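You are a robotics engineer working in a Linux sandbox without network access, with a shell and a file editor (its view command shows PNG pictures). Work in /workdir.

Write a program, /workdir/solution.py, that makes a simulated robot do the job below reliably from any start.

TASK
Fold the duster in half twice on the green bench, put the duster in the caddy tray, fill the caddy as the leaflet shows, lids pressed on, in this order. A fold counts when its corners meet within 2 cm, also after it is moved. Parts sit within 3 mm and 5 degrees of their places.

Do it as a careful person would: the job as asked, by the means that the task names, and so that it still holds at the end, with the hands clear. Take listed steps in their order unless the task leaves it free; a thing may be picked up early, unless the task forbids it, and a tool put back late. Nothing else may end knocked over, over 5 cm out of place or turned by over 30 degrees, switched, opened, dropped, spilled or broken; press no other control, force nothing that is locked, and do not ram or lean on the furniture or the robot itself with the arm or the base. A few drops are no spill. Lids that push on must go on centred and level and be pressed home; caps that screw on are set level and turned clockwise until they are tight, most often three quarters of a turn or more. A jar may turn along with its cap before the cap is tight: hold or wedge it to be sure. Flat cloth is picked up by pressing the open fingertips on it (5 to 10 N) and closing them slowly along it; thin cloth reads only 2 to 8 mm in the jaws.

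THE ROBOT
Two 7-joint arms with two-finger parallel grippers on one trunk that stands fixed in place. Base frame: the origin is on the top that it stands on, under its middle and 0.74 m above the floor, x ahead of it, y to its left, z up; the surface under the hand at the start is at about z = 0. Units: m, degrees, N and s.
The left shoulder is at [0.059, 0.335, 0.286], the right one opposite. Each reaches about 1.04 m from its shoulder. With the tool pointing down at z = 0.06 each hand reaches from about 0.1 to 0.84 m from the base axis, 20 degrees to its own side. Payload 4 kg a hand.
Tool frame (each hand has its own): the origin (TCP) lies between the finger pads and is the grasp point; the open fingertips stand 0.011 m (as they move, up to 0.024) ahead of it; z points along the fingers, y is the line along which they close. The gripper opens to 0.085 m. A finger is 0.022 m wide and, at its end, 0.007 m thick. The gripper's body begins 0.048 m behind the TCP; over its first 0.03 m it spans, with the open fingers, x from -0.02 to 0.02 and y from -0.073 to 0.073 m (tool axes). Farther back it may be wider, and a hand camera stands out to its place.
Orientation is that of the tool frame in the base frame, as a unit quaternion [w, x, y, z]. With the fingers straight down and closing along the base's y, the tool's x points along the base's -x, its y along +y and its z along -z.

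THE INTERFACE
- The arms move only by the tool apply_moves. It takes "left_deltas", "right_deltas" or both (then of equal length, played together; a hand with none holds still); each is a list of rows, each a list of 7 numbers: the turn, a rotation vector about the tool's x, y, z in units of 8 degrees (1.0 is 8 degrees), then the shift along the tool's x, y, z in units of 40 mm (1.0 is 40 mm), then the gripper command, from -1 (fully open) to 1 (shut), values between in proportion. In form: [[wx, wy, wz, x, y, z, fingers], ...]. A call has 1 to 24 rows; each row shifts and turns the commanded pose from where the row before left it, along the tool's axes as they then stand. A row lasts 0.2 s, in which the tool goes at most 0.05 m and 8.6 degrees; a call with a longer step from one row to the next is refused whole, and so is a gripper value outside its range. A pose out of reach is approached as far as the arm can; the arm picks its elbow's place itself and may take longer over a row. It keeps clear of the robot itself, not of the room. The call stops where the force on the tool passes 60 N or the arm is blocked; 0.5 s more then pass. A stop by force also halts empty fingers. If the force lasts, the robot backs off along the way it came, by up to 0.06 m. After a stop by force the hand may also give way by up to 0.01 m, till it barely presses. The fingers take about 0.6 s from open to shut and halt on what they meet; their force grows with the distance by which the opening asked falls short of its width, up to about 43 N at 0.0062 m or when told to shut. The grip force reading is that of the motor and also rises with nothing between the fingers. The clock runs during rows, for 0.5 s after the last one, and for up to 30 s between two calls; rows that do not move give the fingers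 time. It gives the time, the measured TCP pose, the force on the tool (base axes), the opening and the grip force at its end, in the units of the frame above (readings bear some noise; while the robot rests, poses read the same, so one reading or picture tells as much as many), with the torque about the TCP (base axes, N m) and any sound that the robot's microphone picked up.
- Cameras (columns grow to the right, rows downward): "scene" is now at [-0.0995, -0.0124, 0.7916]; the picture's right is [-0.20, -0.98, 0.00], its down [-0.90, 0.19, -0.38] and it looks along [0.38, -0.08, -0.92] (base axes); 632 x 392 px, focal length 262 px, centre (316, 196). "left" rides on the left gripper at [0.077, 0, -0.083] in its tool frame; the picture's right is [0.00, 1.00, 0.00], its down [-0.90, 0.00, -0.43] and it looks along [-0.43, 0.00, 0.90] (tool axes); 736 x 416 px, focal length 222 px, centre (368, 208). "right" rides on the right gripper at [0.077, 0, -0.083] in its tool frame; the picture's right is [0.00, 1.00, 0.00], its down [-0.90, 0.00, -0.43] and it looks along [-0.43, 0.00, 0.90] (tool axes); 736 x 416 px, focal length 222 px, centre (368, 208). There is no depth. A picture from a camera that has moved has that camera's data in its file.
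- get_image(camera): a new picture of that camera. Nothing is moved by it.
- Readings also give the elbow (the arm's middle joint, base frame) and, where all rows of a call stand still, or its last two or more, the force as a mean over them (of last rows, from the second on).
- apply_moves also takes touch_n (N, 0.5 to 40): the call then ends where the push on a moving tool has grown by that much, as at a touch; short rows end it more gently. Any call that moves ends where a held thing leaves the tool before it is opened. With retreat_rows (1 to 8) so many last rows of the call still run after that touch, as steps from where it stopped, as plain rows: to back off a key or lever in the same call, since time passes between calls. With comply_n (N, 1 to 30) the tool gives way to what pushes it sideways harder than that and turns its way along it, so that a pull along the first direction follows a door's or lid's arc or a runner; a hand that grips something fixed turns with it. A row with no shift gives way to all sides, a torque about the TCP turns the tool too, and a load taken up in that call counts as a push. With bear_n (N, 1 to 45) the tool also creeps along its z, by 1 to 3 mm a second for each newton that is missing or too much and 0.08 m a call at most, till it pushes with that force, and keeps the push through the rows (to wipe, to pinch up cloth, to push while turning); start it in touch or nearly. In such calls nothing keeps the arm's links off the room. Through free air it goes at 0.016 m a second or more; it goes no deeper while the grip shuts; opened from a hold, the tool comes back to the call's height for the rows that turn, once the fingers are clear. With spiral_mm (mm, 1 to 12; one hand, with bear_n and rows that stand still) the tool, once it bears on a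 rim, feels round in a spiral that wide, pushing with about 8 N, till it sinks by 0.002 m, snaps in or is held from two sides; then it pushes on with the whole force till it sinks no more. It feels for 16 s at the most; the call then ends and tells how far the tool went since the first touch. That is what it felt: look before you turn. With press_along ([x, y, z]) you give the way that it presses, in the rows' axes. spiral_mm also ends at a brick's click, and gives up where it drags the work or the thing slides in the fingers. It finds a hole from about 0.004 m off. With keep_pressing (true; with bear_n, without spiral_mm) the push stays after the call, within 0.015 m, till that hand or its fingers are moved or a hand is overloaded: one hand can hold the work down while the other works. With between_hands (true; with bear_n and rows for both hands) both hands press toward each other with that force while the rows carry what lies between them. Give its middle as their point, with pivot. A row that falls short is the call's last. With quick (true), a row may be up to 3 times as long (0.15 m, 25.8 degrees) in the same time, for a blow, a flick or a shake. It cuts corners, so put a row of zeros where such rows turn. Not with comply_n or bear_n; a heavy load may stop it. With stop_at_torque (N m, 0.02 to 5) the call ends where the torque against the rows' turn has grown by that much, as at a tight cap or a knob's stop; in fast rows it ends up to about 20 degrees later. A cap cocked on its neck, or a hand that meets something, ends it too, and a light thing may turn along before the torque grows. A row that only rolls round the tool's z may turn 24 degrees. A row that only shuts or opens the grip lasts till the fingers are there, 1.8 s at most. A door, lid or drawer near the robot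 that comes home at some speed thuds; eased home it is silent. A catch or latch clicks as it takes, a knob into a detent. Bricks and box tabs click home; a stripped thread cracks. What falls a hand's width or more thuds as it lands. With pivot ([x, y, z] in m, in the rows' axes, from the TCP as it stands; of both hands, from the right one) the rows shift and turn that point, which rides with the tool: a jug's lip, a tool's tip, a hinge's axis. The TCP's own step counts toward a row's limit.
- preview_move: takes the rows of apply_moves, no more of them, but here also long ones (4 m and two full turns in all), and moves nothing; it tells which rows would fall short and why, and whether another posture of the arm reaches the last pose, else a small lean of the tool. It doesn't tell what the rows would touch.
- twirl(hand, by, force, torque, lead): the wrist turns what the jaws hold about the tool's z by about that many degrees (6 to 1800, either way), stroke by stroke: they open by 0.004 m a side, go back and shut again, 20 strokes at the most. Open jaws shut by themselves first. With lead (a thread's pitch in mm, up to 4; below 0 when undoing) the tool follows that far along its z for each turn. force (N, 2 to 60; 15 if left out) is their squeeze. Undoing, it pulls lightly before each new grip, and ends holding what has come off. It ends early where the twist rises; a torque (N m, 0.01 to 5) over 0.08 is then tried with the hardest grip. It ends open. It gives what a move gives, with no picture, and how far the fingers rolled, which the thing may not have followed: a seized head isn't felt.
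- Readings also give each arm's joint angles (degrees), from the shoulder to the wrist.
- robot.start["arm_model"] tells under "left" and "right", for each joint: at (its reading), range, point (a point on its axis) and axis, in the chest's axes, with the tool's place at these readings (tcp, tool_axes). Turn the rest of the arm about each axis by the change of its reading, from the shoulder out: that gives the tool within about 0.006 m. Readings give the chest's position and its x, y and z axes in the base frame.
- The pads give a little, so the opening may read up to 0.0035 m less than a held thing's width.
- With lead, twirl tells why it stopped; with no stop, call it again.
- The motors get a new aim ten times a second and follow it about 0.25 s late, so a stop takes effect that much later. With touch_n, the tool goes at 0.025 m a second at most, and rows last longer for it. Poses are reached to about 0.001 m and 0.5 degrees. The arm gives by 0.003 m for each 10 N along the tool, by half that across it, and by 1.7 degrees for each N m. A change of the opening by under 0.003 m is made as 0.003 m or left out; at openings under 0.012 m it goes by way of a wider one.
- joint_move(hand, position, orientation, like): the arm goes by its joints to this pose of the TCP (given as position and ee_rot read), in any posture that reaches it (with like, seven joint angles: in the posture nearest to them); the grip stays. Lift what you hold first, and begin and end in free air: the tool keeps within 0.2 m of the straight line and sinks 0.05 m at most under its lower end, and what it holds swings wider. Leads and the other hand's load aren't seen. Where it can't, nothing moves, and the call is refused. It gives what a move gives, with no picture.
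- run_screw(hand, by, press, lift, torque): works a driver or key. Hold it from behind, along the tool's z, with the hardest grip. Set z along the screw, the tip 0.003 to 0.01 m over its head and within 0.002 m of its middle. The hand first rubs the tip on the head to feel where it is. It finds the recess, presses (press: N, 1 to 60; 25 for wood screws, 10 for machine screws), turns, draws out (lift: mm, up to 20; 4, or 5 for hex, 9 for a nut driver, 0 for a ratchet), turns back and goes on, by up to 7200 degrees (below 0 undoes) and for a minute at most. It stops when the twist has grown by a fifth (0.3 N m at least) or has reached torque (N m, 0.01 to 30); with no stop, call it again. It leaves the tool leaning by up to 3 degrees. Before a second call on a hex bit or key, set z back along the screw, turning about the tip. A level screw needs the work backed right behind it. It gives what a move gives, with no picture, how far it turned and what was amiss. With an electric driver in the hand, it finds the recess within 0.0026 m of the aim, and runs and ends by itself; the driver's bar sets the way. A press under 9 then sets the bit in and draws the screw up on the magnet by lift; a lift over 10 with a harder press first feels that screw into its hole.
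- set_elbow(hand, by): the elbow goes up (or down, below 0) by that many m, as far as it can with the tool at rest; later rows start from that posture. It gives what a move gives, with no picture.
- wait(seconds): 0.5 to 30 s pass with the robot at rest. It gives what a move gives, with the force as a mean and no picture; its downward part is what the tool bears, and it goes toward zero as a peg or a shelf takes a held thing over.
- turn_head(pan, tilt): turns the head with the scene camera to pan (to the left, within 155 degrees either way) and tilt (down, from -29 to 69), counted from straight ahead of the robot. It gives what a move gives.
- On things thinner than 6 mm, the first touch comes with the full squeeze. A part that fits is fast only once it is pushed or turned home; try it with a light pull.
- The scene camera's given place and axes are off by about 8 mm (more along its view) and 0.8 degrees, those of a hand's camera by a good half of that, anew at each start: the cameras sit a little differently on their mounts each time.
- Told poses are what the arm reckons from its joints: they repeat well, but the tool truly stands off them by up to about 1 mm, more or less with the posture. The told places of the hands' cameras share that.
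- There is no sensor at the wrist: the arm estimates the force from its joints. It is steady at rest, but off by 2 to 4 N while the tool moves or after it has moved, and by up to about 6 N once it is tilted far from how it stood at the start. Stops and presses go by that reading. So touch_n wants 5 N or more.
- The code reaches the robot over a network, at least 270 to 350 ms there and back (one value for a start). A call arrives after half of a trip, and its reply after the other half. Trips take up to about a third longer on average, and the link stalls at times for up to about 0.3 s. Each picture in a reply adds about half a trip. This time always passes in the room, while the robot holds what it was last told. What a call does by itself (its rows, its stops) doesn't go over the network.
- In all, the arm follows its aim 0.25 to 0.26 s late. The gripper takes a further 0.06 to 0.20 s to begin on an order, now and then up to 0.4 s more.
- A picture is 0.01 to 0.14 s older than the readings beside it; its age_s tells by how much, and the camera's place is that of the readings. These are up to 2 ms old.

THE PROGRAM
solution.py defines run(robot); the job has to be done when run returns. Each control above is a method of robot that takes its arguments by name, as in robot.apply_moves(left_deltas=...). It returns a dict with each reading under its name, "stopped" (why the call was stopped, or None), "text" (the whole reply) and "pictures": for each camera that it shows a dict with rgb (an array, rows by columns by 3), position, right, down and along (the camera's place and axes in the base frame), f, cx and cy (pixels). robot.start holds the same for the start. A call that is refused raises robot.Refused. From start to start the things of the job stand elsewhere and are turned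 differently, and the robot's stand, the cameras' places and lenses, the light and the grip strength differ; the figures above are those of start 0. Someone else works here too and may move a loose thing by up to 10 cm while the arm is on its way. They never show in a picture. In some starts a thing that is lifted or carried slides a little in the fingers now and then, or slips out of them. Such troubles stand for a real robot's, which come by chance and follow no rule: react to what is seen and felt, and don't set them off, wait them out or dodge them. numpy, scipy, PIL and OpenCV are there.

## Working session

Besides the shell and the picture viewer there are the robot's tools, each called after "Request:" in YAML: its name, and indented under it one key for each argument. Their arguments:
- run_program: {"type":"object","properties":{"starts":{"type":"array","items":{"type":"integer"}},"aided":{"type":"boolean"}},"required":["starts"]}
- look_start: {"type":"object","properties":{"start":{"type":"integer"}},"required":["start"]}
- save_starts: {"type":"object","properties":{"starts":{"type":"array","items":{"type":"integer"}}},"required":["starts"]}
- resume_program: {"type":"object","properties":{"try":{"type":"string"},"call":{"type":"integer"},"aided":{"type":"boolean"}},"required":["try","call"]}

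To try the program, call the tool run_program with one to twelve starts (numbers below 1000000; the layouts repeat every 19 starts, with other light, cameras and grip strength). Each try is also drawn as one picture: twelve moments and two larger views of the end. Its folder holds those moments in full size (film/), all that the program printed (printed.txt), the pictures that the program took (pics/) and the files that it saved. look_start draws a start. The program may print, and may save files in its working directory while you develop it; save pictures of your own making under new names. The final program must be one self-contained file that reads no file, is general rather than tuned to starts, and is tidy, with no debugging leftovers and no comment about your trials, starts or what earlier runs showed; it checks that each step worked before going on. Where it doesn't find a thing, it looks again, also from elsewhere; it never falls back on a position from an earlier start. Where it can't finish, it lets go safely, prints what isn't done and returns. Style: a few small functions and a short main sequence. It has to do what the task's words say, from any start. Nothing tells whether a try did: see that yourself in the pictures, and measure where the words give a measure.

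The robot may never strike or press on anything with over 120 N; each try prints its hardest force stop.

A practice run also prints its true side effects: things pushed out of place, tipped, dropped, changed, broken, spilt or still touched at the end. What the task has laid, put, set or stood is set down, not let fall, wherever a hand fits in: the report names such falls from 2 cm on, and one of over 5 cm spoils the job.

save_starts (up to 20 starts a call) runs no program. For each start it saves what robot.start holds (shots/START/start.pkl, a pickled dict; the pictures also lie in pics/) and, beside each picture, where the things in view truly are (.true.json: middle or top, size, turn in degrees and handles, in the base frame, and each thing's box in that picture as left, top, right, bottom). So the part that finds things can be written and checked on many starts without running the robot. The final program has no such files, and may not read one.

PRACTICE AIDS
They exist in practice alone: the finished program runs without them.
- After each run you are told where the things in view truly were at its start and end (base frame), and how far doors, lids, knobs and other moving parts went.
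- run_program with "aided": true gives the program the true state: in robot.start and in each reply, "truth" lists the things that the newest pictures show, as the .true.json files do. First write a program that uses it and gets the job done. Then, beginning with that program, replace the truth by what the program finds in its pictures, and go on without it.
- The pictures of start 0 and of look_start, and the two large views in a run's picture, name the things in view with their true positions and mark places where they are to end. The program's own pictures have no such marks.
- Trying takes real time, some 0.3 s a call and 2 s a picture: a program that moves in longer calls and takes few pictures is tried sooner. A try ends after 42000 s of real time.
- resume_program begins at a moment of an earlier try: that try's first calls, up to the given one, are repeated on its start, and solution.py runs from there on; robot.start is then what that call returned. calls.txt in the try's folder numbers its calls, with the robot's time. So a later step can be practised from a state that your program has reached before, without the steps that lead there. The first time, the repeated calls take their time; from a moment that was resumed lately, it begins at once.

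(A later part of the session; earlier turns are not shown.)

```bash
cd /workdir && cat dev/views.py | head -60; python3 dev/views.py 032 4 1 69:31,46,62,94 107:95,140,170,200 113:29,59,104,134 2>&1 | tail -3
```

```text
# calibrated overviews of recorded runs, cached: for key,P,d in views('029','030')
import sys,re,os; sys.path.insert(0,'/workdir/dev')
from t_top import *
def pair(r,n):
    I=[i for i,x in enumerate(r.shots) if x['cam']=='left' and x['call']<=n][-2:]
    d=[t for t in r.shots[I[-1]]['truth'] or [] if t['name']=='duster']
    return [r.pic(i) for i in I],(d[0] if d else None)
def opened(run):
    r=Rec(ns,run); L=open(run+'/log.txt').read(); v=np.array(eval(re.search(r'calibrate left (\[.*?\])',L)[1]))/1000
    i=[i for i,x in enumerate(r.shots) if x['cam']=='left'][0]; p=r.pic(i)
    r.rig.mount['left']=pose(apply(r.rig.tool('left'),CAMERA)-p.camera[:3,3]),nudge(v[3:])
    return r,L
def centre(P,d): return d['centre'] if d else TopView(P,P[1].camera[:3,3]*[1,1,0]).middle
def views(*runs):
    for run in sorted(sum([glob.glob(f'/workdir/runs/{x}_start*') for x in runs],[])):
        r,L=opened(run)
        for n in map(int,re.findall(r'VIEW (\d+)',L)):
            P,d=pair(r,n); yield f"{run.split('start')[1]}/{n}",P,d
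if __name__=='__main__':   # views.py RUN cols scale S:calls
    out=[]
    for arg in sys.argv[4:]:
        s,cs=arg.split(':'); r,L=opened(f'runs/{sys.argv[1]}_start{s}')
        for n in map(int,cs.split(',')):
            P,d=pair(r,n); V=TopView(P,centre(P,d)); out.append(show(V,P[1:],d and d['own_corners'],text=f'{s}/{n}'))
    k=float(sys.argv[3]); cv2.imwrite('v/a.png',cv2.resize(grid(out,int(sys.argv[2])),None,fx=k,fy=k,interpolation=cv2.INTER_AREA))
```

View /workdir/v/a.png

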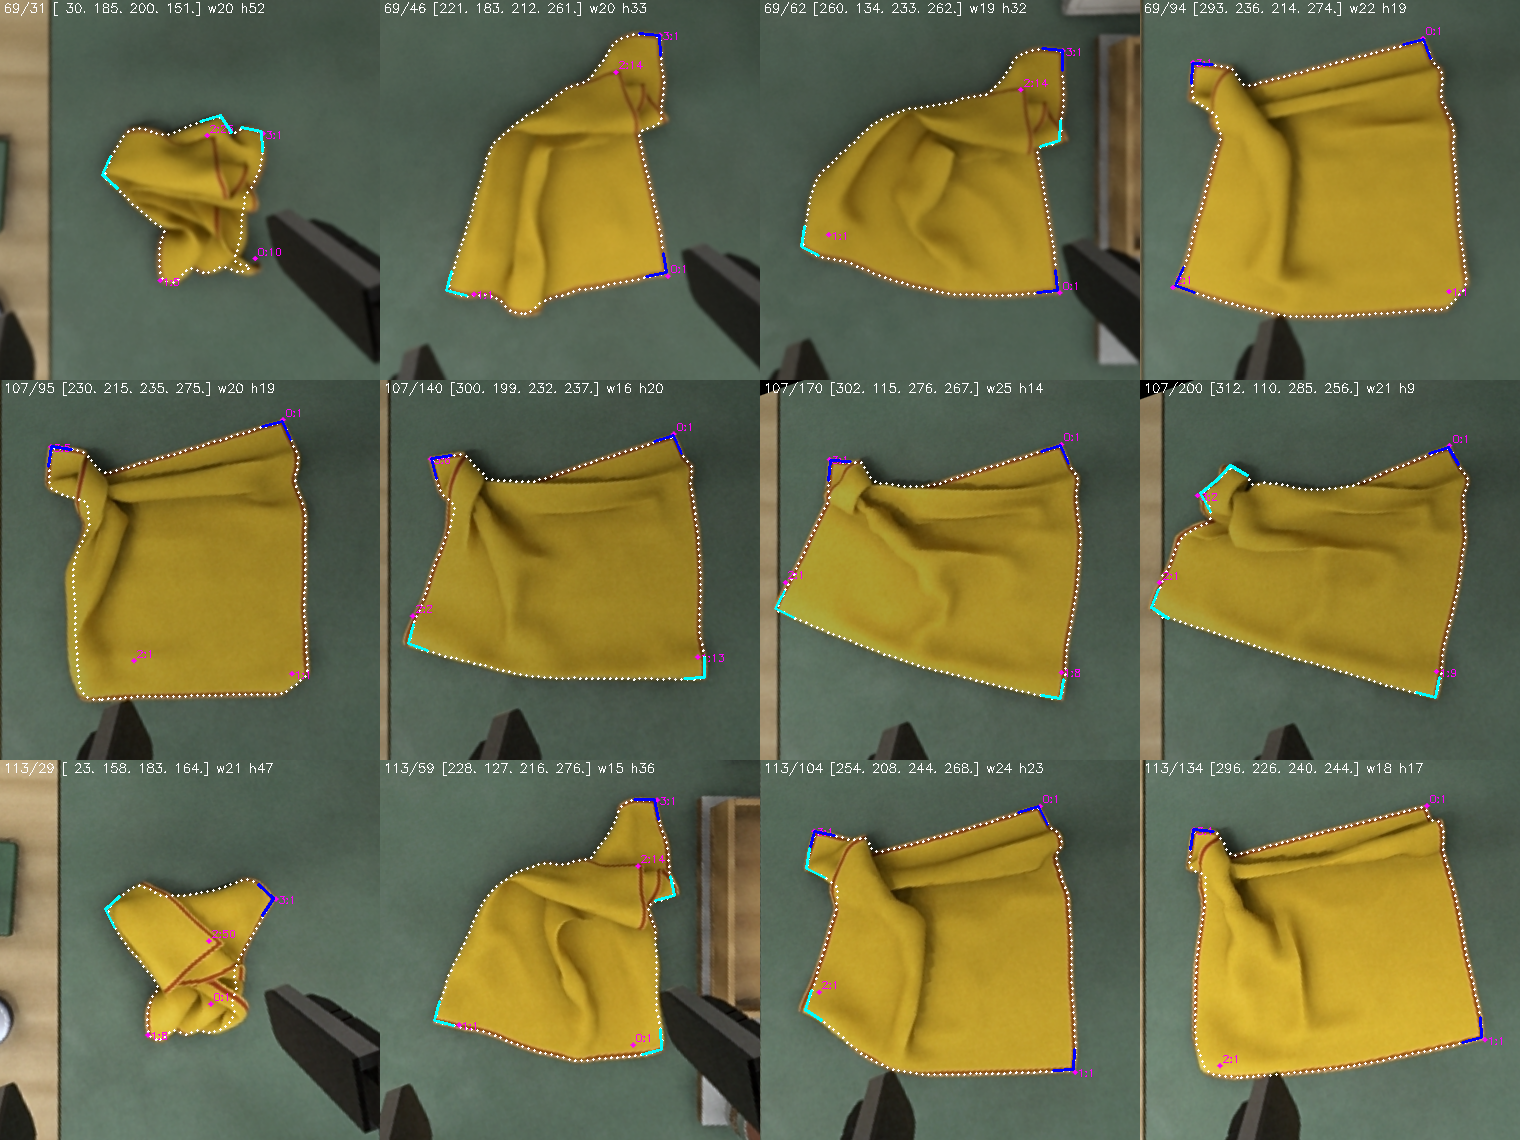

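```bash
cd /workdir && cat dev/t_top.py | head -50; cat src/80_cloth_see.py; for r in runs/029_* runs/030_* runs/028_*; do s=${r##*start}; echo "$r L$((s%19)) $(grep -h VIEW $r/log.txt | head -3 | awk '{printf "%s ", $3=="VIEW"?$4:$3}')"; done | sort -k2,2V | cut -c6- | tr '\n' ';'
```

```text
import sys; sys.path.insert(0,'/workdir/dev')
from rec import *
ns=load_src(); globals().update({k:v for k,v in ns.items() if k[:2]!='__'})
def show(V,pics,truth=None,half=.19,scale=1,text=''):
    st=np.arange(half,-half,-.001/scale); g=np.stack(np.meshgrid(st,st,[0],indexing='ij'),-1)[:,:,0]+level(V.middle,V.origin[2])
    im=np.mean([sample(bgr(p),p.project(g)) for p in pics],0).astype(np.uint8); px=lambda P:(half-(np.array(P)-V.middle)[...,[1,0]])*1000*scale
    dots(im,px(V.outline[::6]),(255,255,255))
    if truth is not None:
        for k,q in enumerate(px(truth)): dots(im,q,(255,0,255),r=2); cv2.putText(im,f'{k}:{truth[k][2]*1000:.0f}',tuple((q+[3,-3+8*(k%2)]).astype(int)),0,.35,(255,0,255),1)
    for c in V.corners:
        for s in c.sides: cv2.line(im,tuple(px(c.point).astype(int)),tuple(px(c.point+.02*s).astype(int)),(255,0,0) if c.hemmed else (255,255,0),2)
    cv2.putText(im,f'{text} {(V.size*1000).round()} w{V.waviness*1000:.0f} h{V.hem_depth()*1000:.0f}',(3,12),0,.42,(255,255,255),1); return im
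def grid(ims,n):
    ims=ims+[ims[0]*0]*(-len(ims)%n); return np.vstack([np.hstack(ims[i:i+n]) for i in range(0,len(ims),n)])
if __name__=='__main__':
    out=[]
    for run in sorted(glob.glob('runs/013_start*'))+sorted(glob.glob('runs/012_start[0125]')):
        r=Rec(ns,run); I=[i for i,x in enumerate(r.shots) if x['cam']=='left' and x['meta']['position'][2]>.3 and x['meta']['position'][1]>.2]
        if not I: continue
        r.pic(I[0])
        for i in I[-1:] if '013' in run else I:
            p=r.pic(i); d=[t for t in r.shots[i]['truth'] if t['name']=='duster'][0]; V=TopView([p],d['centre']); out.append(show(V,[p],d['own_corners'],text=run[5:]))
            print(run[5:],[((np.array(c.info[0])*100).astype(int).tolist(),round(c.info[1]),round(1000*norm(c.point-d['own_corners']).min())) for c in V.free_corners()])
    cv2.imwrite('v/a.png',grid(out[:20],5))


# ---------------------------------------------------------------- seeing the duster

SIDE = 0.292
CELL = 0.001


@dataclass
class Corner:
    """A corner of the duster's outline, with the directions of the two sides that leave it."""
    point: np.ndarray
    sides: np.ndarray
    hemmed: bool = False

    def sides_by(self, direction):
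        """Its sides, first the one that runs more nearly in this direction."""
        return self.sides[np.argsort(-self.sides @ direction)]


class TopView:
    """The duster seen from straight above. What is not at the given height shifts between pictures and drops out."""

    def __init__(self, pictures, middle, reach=0.3, height=0.002):
        steps = np.arange(-reach, reach, CELL)
        self.origin = level(middle, height) - [reach, reach, 0]
        grid = level(middle, height) + np.stack(np.meshgrid(steps, steps, [0], indexing="ij"), -1)[:, :, 0]
        pixels = [p.project(grid) for p in pictures]
        seen = np.array([grown(p.free, -2)[p.cells(px)] for p, px in zip(pictures, pixels)])
        rgb = np.array([sample(cv2.GaussianBlur(p.rgb, (0, 0), 0.5), px) for p, px in zip(pictures, pixels)])
        warmth = np.where(seen, (np.maximum(rgb[..., 0], 1.22 * rgb[..., 1]) + 0.04) / (rgb[..., 2] + 0.04), 9).min(axis=0)
        beside = ndimage.minimum_filter(cv2.blur(warmth, (5, 5)), 13)
        warm = (warmth > np.minimum(1.15 + 0.72 * beside, 2.45)) & grown(grown(warmth > 2.45, -2), 7) & seen.any(axis=0)
        red = rgb @ np.float32([1.67, -2.4, 1.15]) / (rgb[..., 0] + 0.15)    # nothing for any mix of yellow and green
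        found = blobs(grown(grown(warm, -1), 1), 600)
        if not found:
            raise Trouble("the duster is not in view")
        self.mask = ndimage.binary_fill_holes(grown(grown(found[0], 4), -4))
        self.whole = np.pad(seen.any(axis=0)[3:-3, 3:-3], 3)[grown(self.mask, 3)].all()
        self.seen = seen.any(axis=0)
        self.flat_hem = np.where(seen, red, 1).min(axis=0)
        self.any_hem = np.where(seen, red, 0).max(axis=0)
        self.middle = self.points(np.argwhere(self.mask)).mean(axis=0)
        self.area = self.mask.sum() * CELL ** 2
        ring = max(cv2.findContours(self.mask.astype(np.uint8), cv2.RETR_EXTERNAL, cv2.CHAIN_APPROX_NONE)[0], key=len)
        ring = ndimage.gaussian_filter1d(self.points(ring[:, 0, ::-1]), 1.5, axis=0, mode="wrap")
        run = np.r_[0, np.cumsum(norm(np.diff(ring, axis=0)))]
        self.outline = np.transpose([np.interp(np.arange(0, run[-1], CELL), run, column) for column in ring.T])

    def points(self, cells):
        return self.origin + np.c_[cells * CELL, np.zeros(len(cells))]

    def at(self, image, points):
        return sample(image, (points - self.origin)[..., 1::-1] / CELL)

    def corner(self, i, near, far):
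        """Where the outline's stretches from near to far cells before and after its point i meet."""
        ends = self.outline[(i + np.array([[near, far], [-near, -far]])) % len(self.outline)]
        sides = unit(ends[:, 1] - ends[:, 0])
        along = np.linalg.lstsq(sides.T * [1, -1], ends[1, 0] - ends[0, 0], rcond=None)[0]
        return Corner(ends[0, 0] + along[0] * sides[0], sides)

    def corner_towards(self, direction):
        return self.corner(np.argmax(self.outline @ direction), 14, 45)

    @cached_property
    def corners(self):
        """The outline's right-angled corners. A hemmed one is a true corner of the cloth that lies flat on the bench."""
        steps = unit(self.outline - np.roll(self.outline, 12, axis=0))
        bend = np.cross(steps, np.roll(steps, -12, axis=0))[:, 2]
        corners = []
        for i in np.flatnonzero((bend > 0.75) & (bend == ndimage.maximum_filter1d(bend, 25, mode="wrap"))):
            corner = self.corner(i, 5, 19)
            along, depth = np.meshgrid(np.arange(0.005, 0.02, 0.002), np.arange(0.001, 0.006, 0.001))
            hem = [self.at(self.flat_hem, corner.point + along[..., None] * a + depth[..., None] * b).max(axis=0).mean()
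                   for a, b in (corner.sides, corner.sides[::-1])]
            if abs(angle_between(*corner.sides) - 95) < 18 and norm(corner.point - self.outline[i]) < 0.006:
                corners.append(replace(corner, hemmed=min(hem) > max(0.22, 0.65 * max(hem))))
        return corners

    @cached_property
    def quad(self):
        """Where four straight sides fitted to the outline meet: near right, near left, far left and far right."""
        centre, _, angle = cv2.minAreaRect(np.float32(self.outline[:, :2] / CELL))
        local = ((self.outline - level(centre) * CELL) @ turn(Z, (angle + 45) % 90 - 45))[:, :2]
        local /= local.max(axis=0)
        lines = []
        for k, sign in ((1, -1), (0, -1), (1, 1), (0, 1)):
            side = self.outline[(sign * local[:, k] > np.abs(local[:, 1 - k])) & (np.abs(local[:, 1 - k]) < 0.85)]
            dx, dy, x, y = cv2.fitLine(np.float32(side[:, :2] / CELL), cv2.DIST_HUBER, 0, 0.01, 0.01).ravel()
            lines.append(np.cross((x, y, 1), (dx, dy, 0)))
        meetings = np.cross(lines, np.roll(lines, -1, axis=0))
        return meetings / meetings[:, 2:] * [CELL, CELL, 0]

    @property
    def size(self):
        """The lengths of the near, left, far and right side."""
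        return norm(np.roll(self.quad, -1, axis=0) - self.quad)

    @property
    def blunt(self):
        """How much each corner falls short of the straight sides."""
        return norm(self.outline[:, None, :2] - self.quad[:, :2]).min(axis=0)

    @property
    def waviness(self):
        """How far the outline strays from the straight sides, away from the corners."""
        ends = np.roll(self.quad, -1, axis=0)
        off = np.abs(np.cross(unit(ends - self.quad), self.outline[:, None] - ends)[..., 2]).min(axis=1)
        return off[norm(self.outline[:, None] - self.quad).min(axis=1) > 0.03].max(initial=0)

    def hem_depth(self):
        """How far inside the outline a hem lies at most."""
        depth = ndimage.distance_transform_edt(self.mask)[self.any_hem > 0.25]
        return np.sort(np.r_[np.zeros(20), depth])[-20] * CELL

    @cached_property
    def rim(self):
        """For each millimetre of the outline its outward normal, and whether it shows a hem."""
        normals = np.cross(unit(np.roll(self.outline, -4, axis=0) - np.roll(self.outline, 4, axis=0)), Z)
        hem = np.max([self.at(self.any_hem, self.outline - inset * normals) for inset in np.arange(-0.002, 0.008, 0.001)], axis=0)
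        return normals, hem > 0.2

    def folds(self):
        """The normals of those parts of the outline that show no hem."""
        return self.rim[0][~self.rim[1]]

    def hem_ends(self, corner):
        """Where the two hems that leave a corner cease to run straight along the outline, as if the cloth ended there."""
        for sign in (1, -1):
            order = (np.argmin(norm(self.outline - corner.point)) + sign * np.arange(8, 280)) % len(self.outline)
            normals, hemmed = (values[order] for values in self.rim)
            straight = ndimage.median_filter(hemmed & (angle_between(normals, normals[:25].sum(axis=0)) < 30), 15)
            if (run := np.argmin(np.r_[straight, False]) - 1) > 40:
                inward = -unit(normals[run - 40:run - 5].sum(axis=0))
                yield Corner(self.outline[order[run]], np.array([sign * np.cross(Z, inward), inward]))

    def flat_from(self, edge, sides):
        """Whether a whole edge lies flat, and the sides that leave it in these directions do so to beyond their middles."""
        along, inward, steps = unit(edge[1] - edge[0]), unit(sides.sum(axis=0)), np.linspace(0, 1, 60)[:, None]

        def border(image, inset):
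            a, b = edge + inset * (inward + [along, -along])
            return self.at(image, np.concatenate([a + 0.165 * steps * sides[0], b + 0.165 * steps * sides[1], a + steps * (b - a)]))

        hem = np.max([border(self.any_hem, inset) for inset in np.arange(-0.003, 0.009, 0.001)], axis=0)
        return (abs(norm(edge[1] - edge[0]) - SIDE) < 0.012 and np.abs(angle_between(sides, along) - 90).max() < 7
                and border(self.mask, 0.008).min() > 0.5 > border(self.mask, -0.008).max() and np.mean(hem > 0.2) > 0.92)

    def middle_line(self):
        """The ends of the line for the first fold, if one half of the duster lies flat; else None."""
        halves = [(self.quad[edge], unit(self.quad[other] - self.quad[edge])) for edge, other in (([2, 3], [1, 0]), ([1, 0], [2, 3]))]
        for edge, sides in sorted(halves, key=lambda half: np.abs(half[1] @ unit(half[0][1] - half[0][0])).max()):
            if self.flat_from(edge, sides):
                return edge + SIDE / 2 * sides
        return None

    @cached_property
    def layers(self):
        """2 or 4 if the duster lies neatly folded once or twice; else None."""
        if self.waviness < 0.012 and self.hem_depth() < 0.016:
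            for layers, sizes in ((2, (1, 1, 2, 2)), (4, (1, 1, 1, 1))):
                if np.abs(np.sort(self.size) - np.multiply(sizes, SIDE / 2) - 0.003).max() < 0.014:
                    return layers
        return None
028_start0 L0 32 47 71 ;029_start38 L0 30 46 70 ;030_start57 L0 30 44 72 ;028_start1 L1 29 43 67 ;029_start39 L1 33 48 72 ;030_start58 L1 36 54 64 ;028_start2 L2 30 45 70 ;030_start59 L2 32 47 79 ;029_start41 L3 35 50 74 ;030_start60 L3 33 51 88 ;028_start4 L4 34 49 73 ;030_start61 L4 32 50 67 ;028_start5 L5 31 45 69 ;030_start62 L5 35 53 70 ;029_start44 L6 30 44 69 ;030_start63 L6 31 45 77 ;029_start45 L7 32 47 71 ;030_start64 L7 33 48 76 ;029_start46 L8 30 44 69 ;030_start65 L8 30 44 77 ;029_start47 L9 33 48 72 ;029_start48 L10 31 45 69 ;030_start67 L10 33 51 79 ;029_start49 L11 30 44 70 ;028_start12 L12 29 43 59 ;028_start13 L13 28 43 67 ;029_start51 L13 33 48 72 ;028_start14 L14 29 44 69 ;028_start15 L15 29 44 69 ;028_start16 L16 32 46 60 ;029_start54 L16 29 43 59 ;030_start73 L16 33 48 64 ;028_start17 L17 31 47 73 ;028_start18 L18 31 46 61 ;029_start56 L18 33 48 63 ;030_start75 L18 29 48 65 ;
```

```bash
cd /workdir && python3 dev/views.py 028 6 0.8 0:32,47 1:29,43 2:30,45 4:34,49 5:31,45 13:28,43 14:29,44 15:29,44 17:31,47 12:29,43 16:32,46 18:31,46 && cp v/a.png v/b.png; python3 dev/views.py 029 6 0.8 41:35,50 44:30,44 45:32,47 46:30,44 47:33,48 48:31,45 49:30,44 54:29,43 56:33,48
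```

```text
Traceback (most recent call last):
  File "/workdir/dev/views.py", line 22, in <module>
    s,cs=arg.split(':'); r,L=opened(f'runs/{sys.argv[1]}_start{s}')
                             ~~~~~~^^^^^^^^^^^^^^^^^^^^^^^^^^^^^^^^
  File "/workdir/dev/views.py", line 9, in opened
    r=Rec(ns,run); L=open(run+'/log.txt').read(); v=np.array(eval(re.search(r'calibrate left (\[.*?\])',L)[1]))/1000
  File "/workdir/dev/rec.py", line 20, in __init__
    if n=='get_image': s.shots.append(dict(cam=kw['camera'],file=files[k],state=state,meta=d['cams'][kw['camera']],truth=t,call=i)); k+=1
                                                                 ~~~~~^^^
IndexError: list index out of range
```

View /workdir/v/b.png

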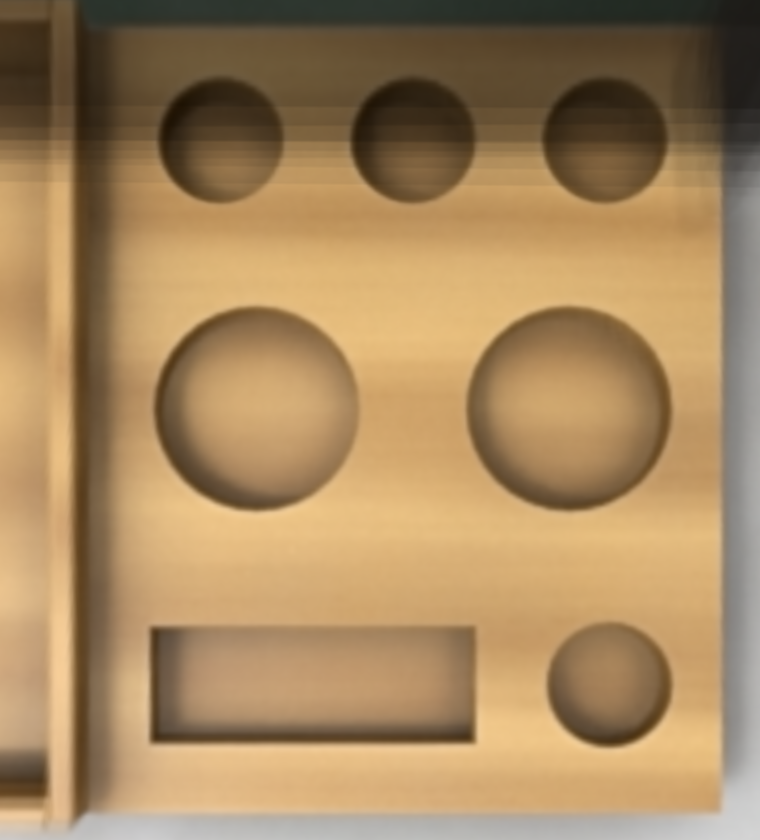

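View /workdir/v/a.png

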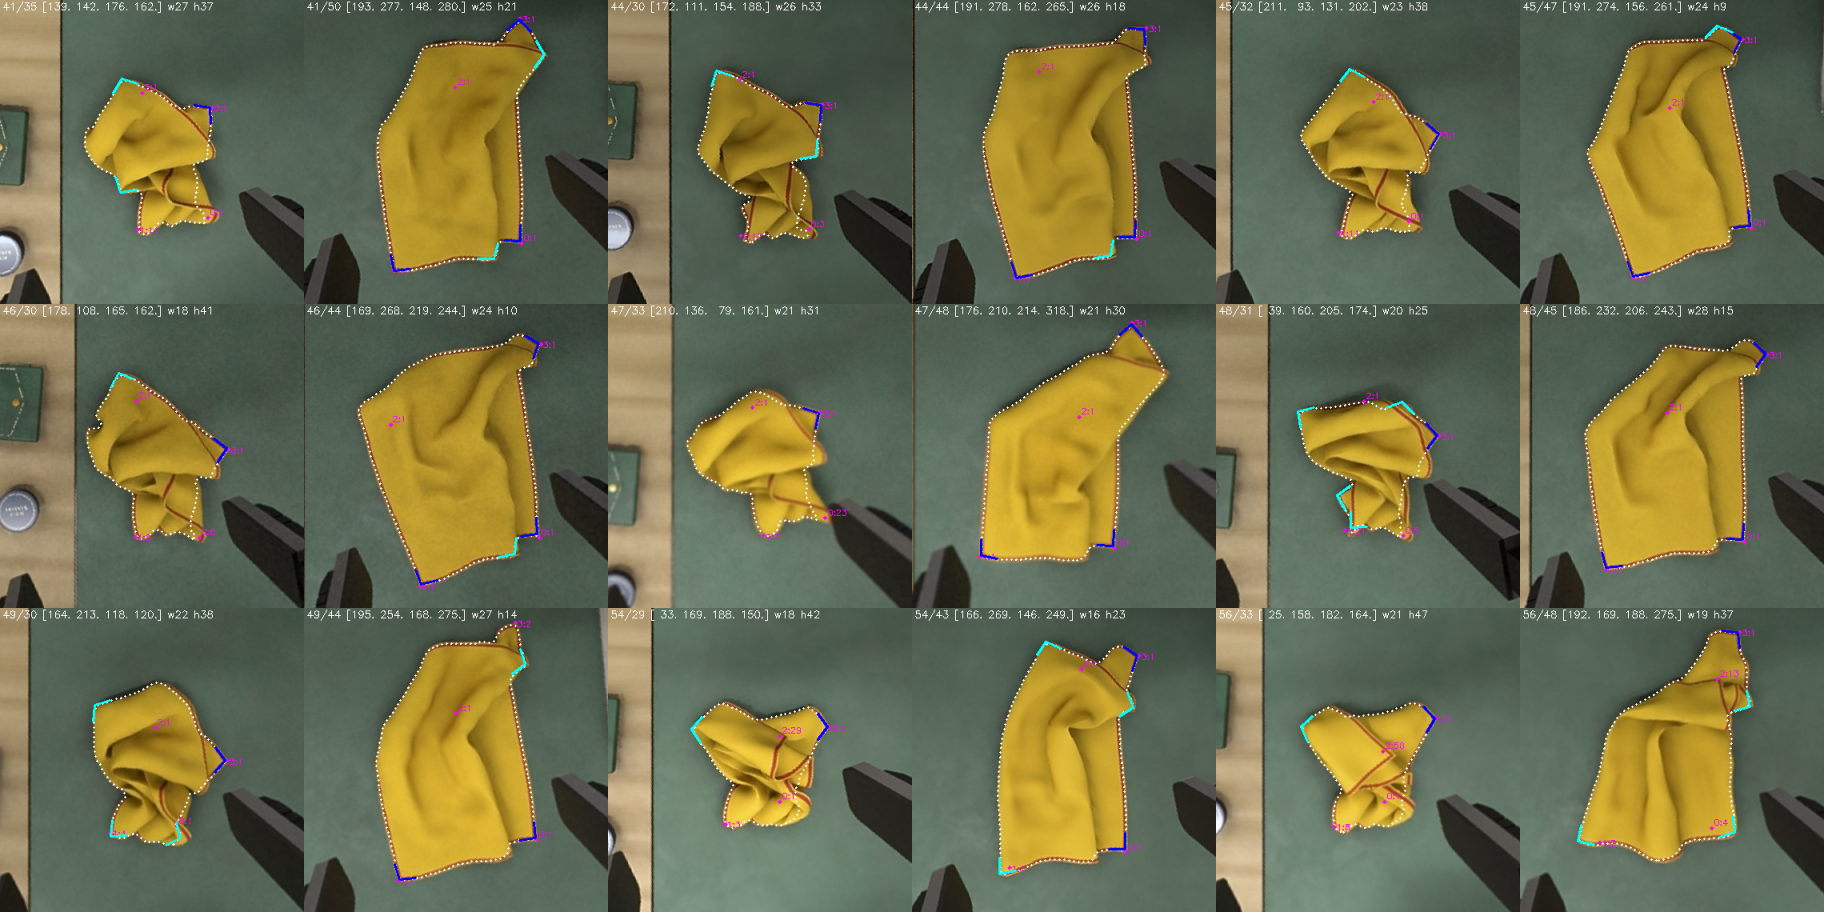

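```bash
cd /workdir && cat dev/t_at.py | head -30; grep -hE " up |SHAKE" runs/032_start107/log.txt | cut -c1-200; ls runs/032_start107/pics | grep -v json | tr '\n' ' '; ls runs/032_start107/film
```

```text
# t_at.py RUN cols S:call ... : top views at these VIEW calls
import sys; sys.path.insert(0,'/workdir/dev')
from t_top import *
out=[]
for arg in sys.argv[3:]:
    s,cs=arg.split(':'); r=Rec(ns,f'runs/{sys.argv[1]}_start{s}')
    for n in map(int,cs.split(',')):
        I=[i for i,x in enumerate(r.shots) if x['cam']=='left' and x['call']<=n][-2:]
        P=[r.pic(i) for i in I]; d=[t for t in r.shots[I[-1]]['truth'] if t['name']=='duster'][0]
        V=TopView(P,d['centre']); out.append(show(V,P[1:],d['own_corners'],text=f'{s}/{n}'))
cv2.imwrite('v/a.png',grid(out,int(sys.argv[2])))
[  244]     up 0.205 0.218 1 80 [0.0024, 0.0024] [[37,-230,290],[32,-205,57],[-7,13,105],[27,15,269]]
[  266] SHAKE 0 [1, 2] w192 z[57,103] -> [1, 2] w206 z[57,102] [0.0024, 0.0024]
[  423]     up 0.219 0.244 1 125 [0.0024, 0.0032] [[20,-237,262],[9,-227,91],[30,-26,119],[26,15,264]]
[  455] SHAKE 1 [1, 2] w184 z[91,119] -> [1, 2] w271 z[90,119] [0.0024, 0.0032]
[  634]     up 0.213 0.223 1 155 [0.0032, 0.0032] [[19,-231,253],[31,-222,91],[24,51,119],[25,17,266]]
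[  661] SHAKE 2 [1, 2] w274 z[92,119] -> [1, 2] w258 z[90,114] [0.0032, 0.0032]
[  842]     up 0.214 0.228 1 185 [0.004, 0.0032] [[24,-240,254],[33,-194,80],[36,71,162],[8,18,265]]
[  887] SHAKE 3 [1, 2] w276 z[80,162] -> [1, 2] w276 z[82,163] [0.004, 0.0032]
000_left.png 000_right.png 000_scene.png 001_scene.png 002_scene.png 010_right.png 012_right.png 018_right.png 020_right.png 023_right.png 031_left.png 035_left.png 042_left.png 044_left.png 048_left.png 054_left.png 061_left.png 063_left.png 068_left.png 074_left.png 080_left.png 083_left.png 090_left.png 096_left.png 102_left.png 103_left.png 105_left.png 118_left.png 120_left.png 127_left.png 136_left.png 138_left.png 145_left.png 151_left.png 154_left.png 155_left.png 158_left.png 169_left.png 171_left.png 178_left.png 184_left.png 188_left.png 189_left.png 191_left.png 202_left.png 205_left.png 211_left.png 217_left.png 221_left.png 222_left.png 224_left.png 235_left.png 237_left.png 00_0s.png
01_13s.png
02_37s.png
03_70s.png
04_93s.png
05_111s.png
06_146s.png
07_173s.png
08_221s.png
09_280s.png
10_342s.png
11_426s.png
```

```bash
cd /workdir && python3 -c "
import cv2,numpy as np
ims=[cv2.imread(f'runs/032_start107/pics/{n}_left.png')[:,100:640] for n in ('096','103','151','155','184','189')]
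cv2.imwrite('v/a.png',np.vstack([np.hstack(ims[:3]),np.hstack(ims[3:])]))"
```

```text
(no output)
```

View /workdir/v/a.png

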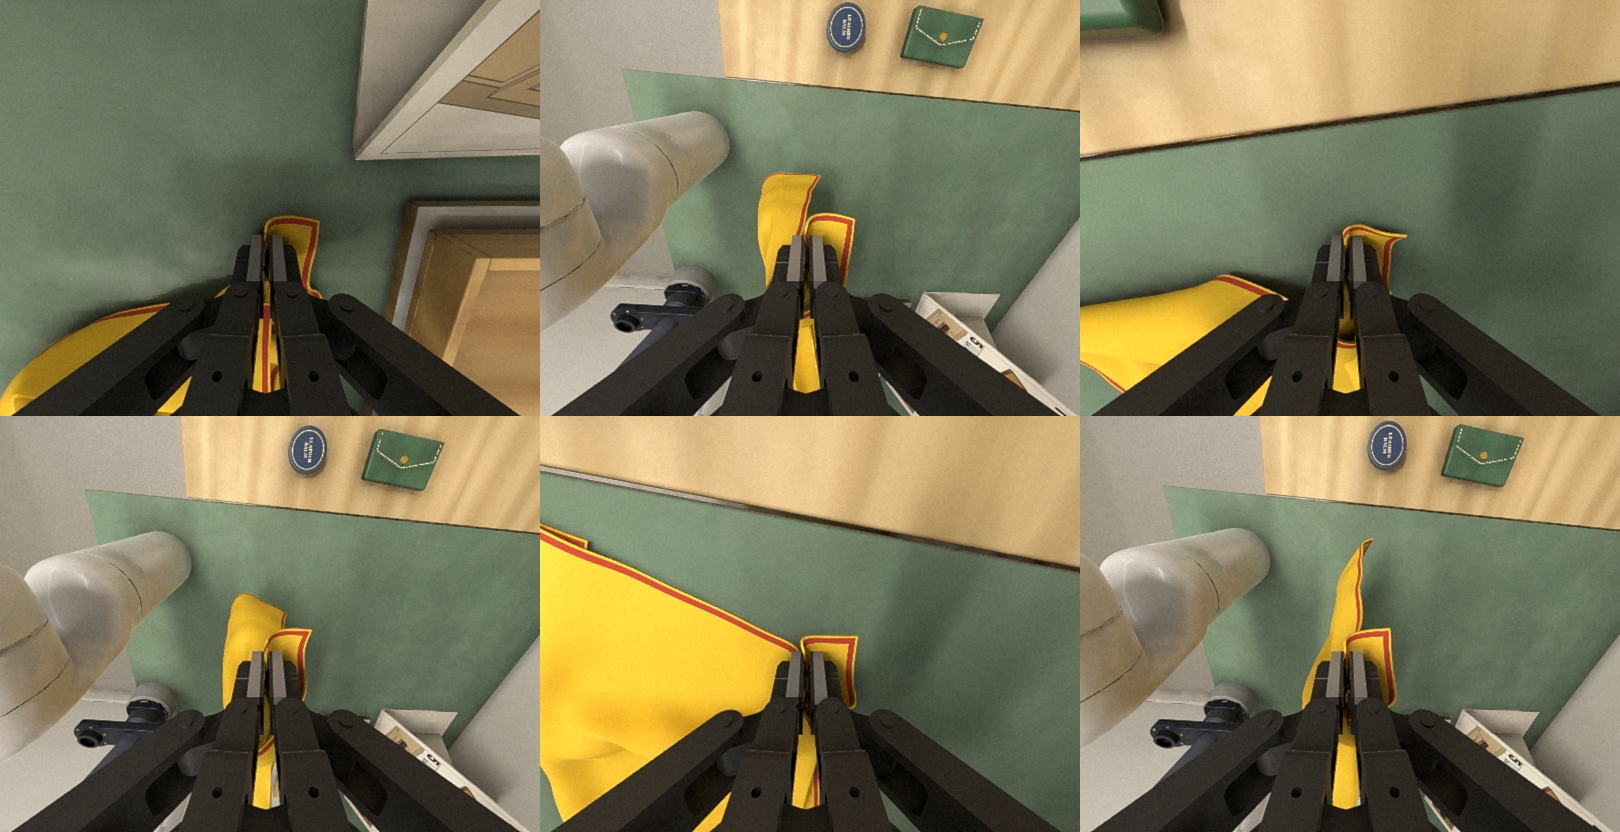

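```bash
cd /workdir && cat > dev/t_cz.py <<'E'
# t_cz.py RUN corner S:calls ... : zoom on a true corner
import sys; sys.path.insert(0,'/workdir/dev')
from views import *
out=[]
for arg in sys.argv[2:]:
    s,k,cs=arg.split(':'); k=int(k); r,L=opened(f'runs/{sys.argv[1]}_start{s}')
    for n in map(int,cs.split(',')):
        P,d=pair(r,n); c=np.array(d['own_corners'][k]); st=np.arange(.05,-.05,-.0004); g=np.stack(np.meshgrid(st,st,[0],indexing='ij'),-1)[:,:,0]+level(c,.002)
        p=min(P,key=lambda p:norm(p.camera[:3,3]-c)); im=sample(bgr(p),p.project(g)).astype(np.uint8).copy(); cv2.circle(im,(125,125),2,(255,0,255),-1); cv2.putText(im,f'{s}/{n} c{k} z{c[2]*1000:.0f}',(3,12),0,.45,(255,255,255),1); out.append(im)
cv2.imwrite('v/a.png',grid(out,6))
E
python3 dev/t_cz.py 032 69:1:31,46,62,94,123,153 113:1:29,43,59,74,104,134 113:2:134,162,191 111:1:47,77,105 92:1:45,60,75,105,133,165
```

```text
(no output)
```

View /workdir/v/a.png

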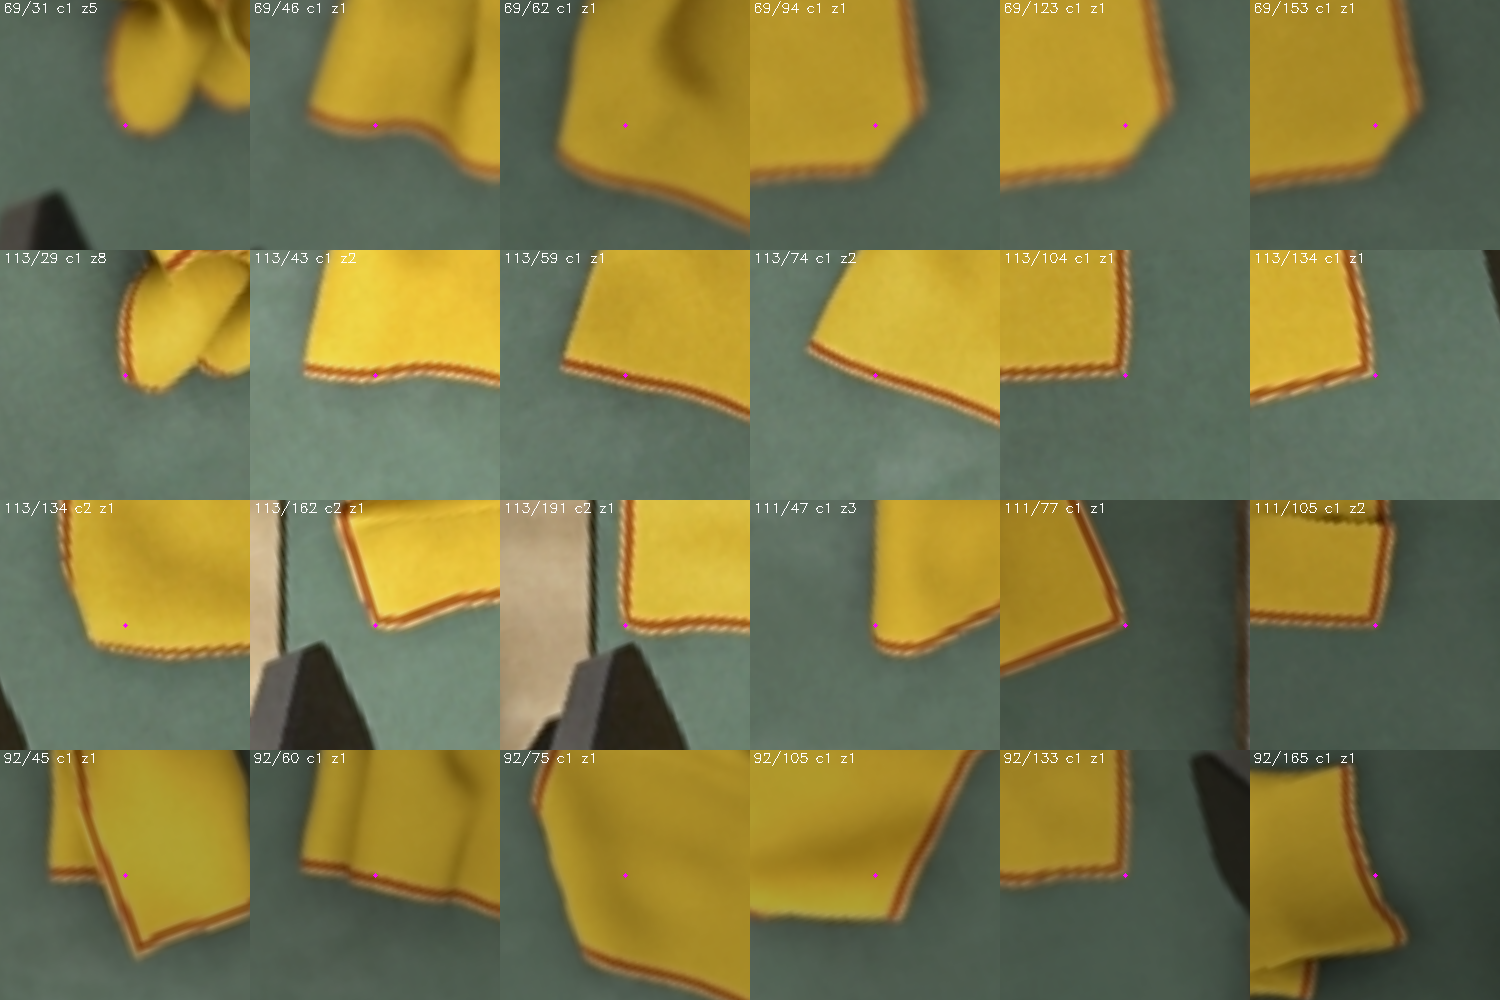

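```bash
cd /workdir && cat > dev/t_up.py <<'E'
import sys,re,glob,numpy as np
for run in sorted(sum([glob.glob(f'/workdir/runs/{x}_start*') for x in sys.argv[1:]],[])):
    o=[]
    for l in open(run+'/log.txt'):
        m=re.search(r' up (\S+) (\S+) (\S+) (\d+) \[.*?\] (\[\[.*\]\])',l)
        if m:
            C=np.array(eval(m[5])); o.append(f"{m[4]}:"+','.join(f'{np.linalg.norm(C[i]-C[(i+1)%4]):.0f}' for i in range(4))+' z'+','.join(map(str,C[:,2])))
    print(run.split('/')[-1],' | '.join(o))
E
python3 dev/t_up.py 032 030
```

```text
030_start57 58:285,202,285,205 z251,253,52,46
030_start58 
030_start59 61:284,185,284,205 z251,258,75,48
030_start60 66:193,117,252,225 z48,240,271,51 | 103:289,177,279,214 z259,239,62,46 | 131:285,192,266,205 z46,53,245,249 | 246:29,203,238,127 z239,229,31,257 | 283:83,220,217,120 z254,276,57,264 | 335:217,230,189,256 z63,270,251,64 | 365:226,205,216,182 z252,268,73,79 | 392:266,185,260,196 z46,69,252,241 | 422:179,275,163,252 z55,234,255,94 | 453:271,233,257,179 z254,276,45,78 | 480:268,240,260,198 z51,48,285,248 | 508:290,210,256,188 z253,254,45,70 | 537:281,160,260,168 z257,260,106,101 | 565:273,217,261,207 z45,53,267,250 | 592:280,213,256,193 z253,257,45,64 | 619:270,209,267,191 z56,48,254,246 | 647:280,187,274,190 z61,78,258,251
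030_start61 99:220,206,192,132 z80,289,239,49
030_start62 122:197,89,150,86 z255,74,92,225 | 273:148,85,202,169 z157,37,64,255 | 302:137,154,210,188 z168,35,71,273 | 332:254,200,245,185 z62,62,261,246 | 364:283,214,267,189 z62,59,272,248 | 393:271,192,275,191 z62,68,259,253 | 421:206,274,207,276 z252,47,51,255 | 449:165,257,205,287 z251,87,56,259 | 477:161,269,177,290 z268,109,86,261 | 505:154,236,181,283 z273,122,85,255 | 533:95,247,204,288 z253,163,78,267
030_start63 59:289,206,283,208 z253,254,48,45
030_start64 62:290,193,288,197 z255,257,64,58 | 148:228,6,205,36 z269,42,37,241 | 197:217,13,216,38 z270,56,59,272 | 274:199,139,154,193 z241,142,6,50 | 303:216,150,189,150 z258,135,1,109 | 406:165,101,195,73 z250,103,57,247 | 444:180,86,177,63 z265,115,79,242 | 489:156,193,197,149 z163,251,78,50 | 519:257,226,276,180 z76,45,266,254 | 546:273,172,265,210 z246,254,85,40
030_start65 59:297,178,288,209 z253,253,77,47 | 90:286,205,289,203 z48,46,250,251 | 377:286,145,192,182 z16,298,253,62 | 408:176,268,197,247 z83,258,257,63 | 459:19,280,23,270 z244,248,268,248 | 487:10,279,202,257 z250,248,261,83
030_start67 64:62,200,104,206 z202,247,50,15 | 110:52,186,171,208 z191,241,67,12 | 206:128,181,48,178 z79,72,243,245 | 324:48,202,114,168 z242,232,40,76 | 357:58,193,127,156 z239,236,59,84 | 452:152,139,143,204 z49,160,255,209 | 485:182,160,133,188 z60,161,260,193
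030_start73 79:79,177,197,215 z172,146,98,249 | 106:192,161,225,155 z51,242,269,48 | 134:280,208,294,211 z250,247,39,40
030_start75 80:227,127,209,112 z291,81,49,241 | 114:208,273,218,135 z93,254,262,46 | 143:220,280,182,142 z121,294,254,74 | 172:289,212,271,210 z69,46,254,270 | 261:186,41,207,25 z254,75,44,247 | 291:238,205,227,11 z252,262,90,253 | 323:259,213,246,176 z243,257,44,67 | 350:280,200,272,204 z42,52,251,246 | 378:281,188,285,197 z70,62,248,261 | 406:267,139,285,166 z86,128,260,251 | 462:269,208,260,31 z239,255,56,243
032_start107 80:234,227,167,246 z290,57,105,269 | 125:172,204,151,252 z262,91,119,264 | 155:163,275,151,248 z253,91,119,266 | 185:180,277,119,259 z254,80,162,265
032_start111 62:64,282,86,233 z186,171,170,254 | 90:199,276,203,272 z45,244,246,44 | 118:148,271,146,263 z103,249,260,121
032_start113 89:214,239,139,249 z260,47,119,258 | 119:193,274,181,252 z265,73,95,275 | 147:200,242,213,283 z43,243,259,55 | 176:196,278,207,282 z249,54,43,249
032_start126 76:249,231,238,198 z246,265,40,48
032_start69 79:204,225,158,253 z258,55,105,263 | 108:189,261,154,258 z261,73,107,260 | 138:131,277,155,236 z264,133,115,262 | 167:100,284,147,233 z271,172,117,260
032_start88 76:231,219,247,193 z243,259,43,51
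032_start92 90:208,279,92,250 z264,67,199,261 | 118:217,264,203,239 z37,243,251,49 | 146:199,278,164,243 z46,241,253,91
032_start94 138:137,143,184,113 z42,138,276,154
```

```bash
cd /workdir && cat dev/ed.py; cp src/85_cloth.py dev/old_85_v9.py; cp src/80_cloth_see.py dev/old_80_v9.py; sed -n 1,119p src/10_geom.py | grep -nE "^def |^[A-Z_]+ =" ; sed -n '/^def angle_between/,/^$/p;/^def unit/,/^$/p;/^def norm/,/^$/p' src/10_geom.py; cat src/90_main.py
```

```text
def sub(p,*pairs):
    p=p if '/' in p else [f for f in __import__('glob').glob('/workdir/src/*.py') if p in f][0]
    s=open(p).read()
    for a,b in zip(pairs[::2],pairs[1::2]):
        assert s.count(a)==1,(p,a,s.count(a)); s=s.replace(a,b)
    open(p,'w').write(s)
13:HANDS = ("left", "right")
30:def norm(v):
34:def unit(v):
39:def turn(axis, degrees):
43:def pose(position, rotation=np.eye(3)):
49:def shifted(frame, by):
55:def raised(frame, height):
59:def spun(degrees, axis=Z):
63:def about(point, motion):
67:def apply(frame, points):
72:def turned_by(frame):
76:def angle_between(a, b):
80:def heading(degrees):
84:def bearing(v):
88:def level(point, height=0.0):
92:def downward(yaw=0.0, lean=0.0, roll=0.0):
97:def spaced(frames, speed, spin, ease=True):
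115:def rough_rows(*paths):
def norm(v):
    return np.linalg.norm(v, axis=-1)

def unit(v):
    v = np.asarray(v, float)
    return v / np.maximum(norm(v), 1e-12)[..., None]

def angle_between(a, b):
    return np.degrees(np.arccos(np.clip(np.sum(unit(a) * unit(b), -1), -1, 1)))



# ---------------------------------------------------------------- the job

def spot_caddy(rig):
    """Roughly where the caddy is, by the head's camera."""
    for pan in (None, -20, 20, -55, 55):
        if pan:
            rig.state = rig.robot.turn_head(pan=pan, tilt=66)
        with suppress(Trouble):
            return search_station([look(rig, "scene")], (0.42, -0.1, 0), 0.3, 0.012)
    raise Trouble("the caddy is not in view")


def take_bearings(rig, hand, doubt):
    """Look at the caddy from several sides, to learn where it is and how the hand's camera sits. Gives the pictures."""
    for lower in (0, 0.015, -0.02):
        pictures, tools = zip(*[(view(rig, hand, np.subtract(place, (0, 0, lower, 0, 0))), rig.tool(hand)) for place in SURVEY[hand]])
        with suppress(Trouble):
            if doubt > 0.01:
                rig.room.caddy = search_station(pictures, rig.room.caddy[:3, 3], 0.04, 0.004)
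            calibrate(rig, hand, pictures, tools, doubt)
            return pictures
    raise Trouble(f"the caddy is not clearly seen by the {hand} hand")


def look_round(rig):
    """Find the caddy, the leaflet and the parts. Gives where the duster is."""
    caddy = spot_caddy(rig)
    rig.room, rig.parts = Room(caddy, caddy), leaflet_parts()
    duster = spot_duster(rig)
    rig.glide({h: [pose(level(rig.tool(h)[:3, 3], 0.24), downward())] for h in HANDS})
    rig.travel("left", pose(beside(rig, 0.4, 0.5) + 0.2 * Z, downward(0, -15)))
    pictures = take_bearings(rig, "right", 0.02)
    find_leaflet(rig.room, pictures)
    survey(rig, rig.parts, pictures)
    stand_back(rig, -0.3)
    take_bearings(rig, "left", 0.0005)
    rig.travel("left", pose(level(duster, 0.25) - 0.06 * Y, downward(200, -15)))
    return duster


def fill_caddy(rig):
    """Put every part in its place, in the leaflet's order."""
    stand_aside(rig)
    survey(rig, rig.parts)
    for part in rig.parts:
        fit_part(rig, part)
    pictures = [view(rig, HAND, place) for place in SURVEY[HAND]]
    track_caddy(rig, pictures)
    for part in rig.parts[2:]:
        frame, quality = refine(part, rig.room.caddy @ part.home, pictures, (0.002,) * 3 + (0.05,) * 3)
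        note(rig, 'final ' + part.name, part, frame, quality, rig.room.caddy @ part.home)


def run(robot):
    robot = Spy(robot)  #dev
    rig, left_to_do = Rig(robot), "fold the duster and put it in the tray, fill the caddy"
    try:
        do_duster(rig, look_round(rig))
        left_to_do = "fill the caddy"
        fill_caddy(rig)
        print("The duster lies folded in the tray and the caddy is filled.")
    except Trouble as trouble:
        log('END', trouble)
        put_down(rig)
        print(f"Not done: {left_to_do} ({trouble}).")
    except Exception: import traceback; log('CRASH', traceback.format_exc())  #dev
```

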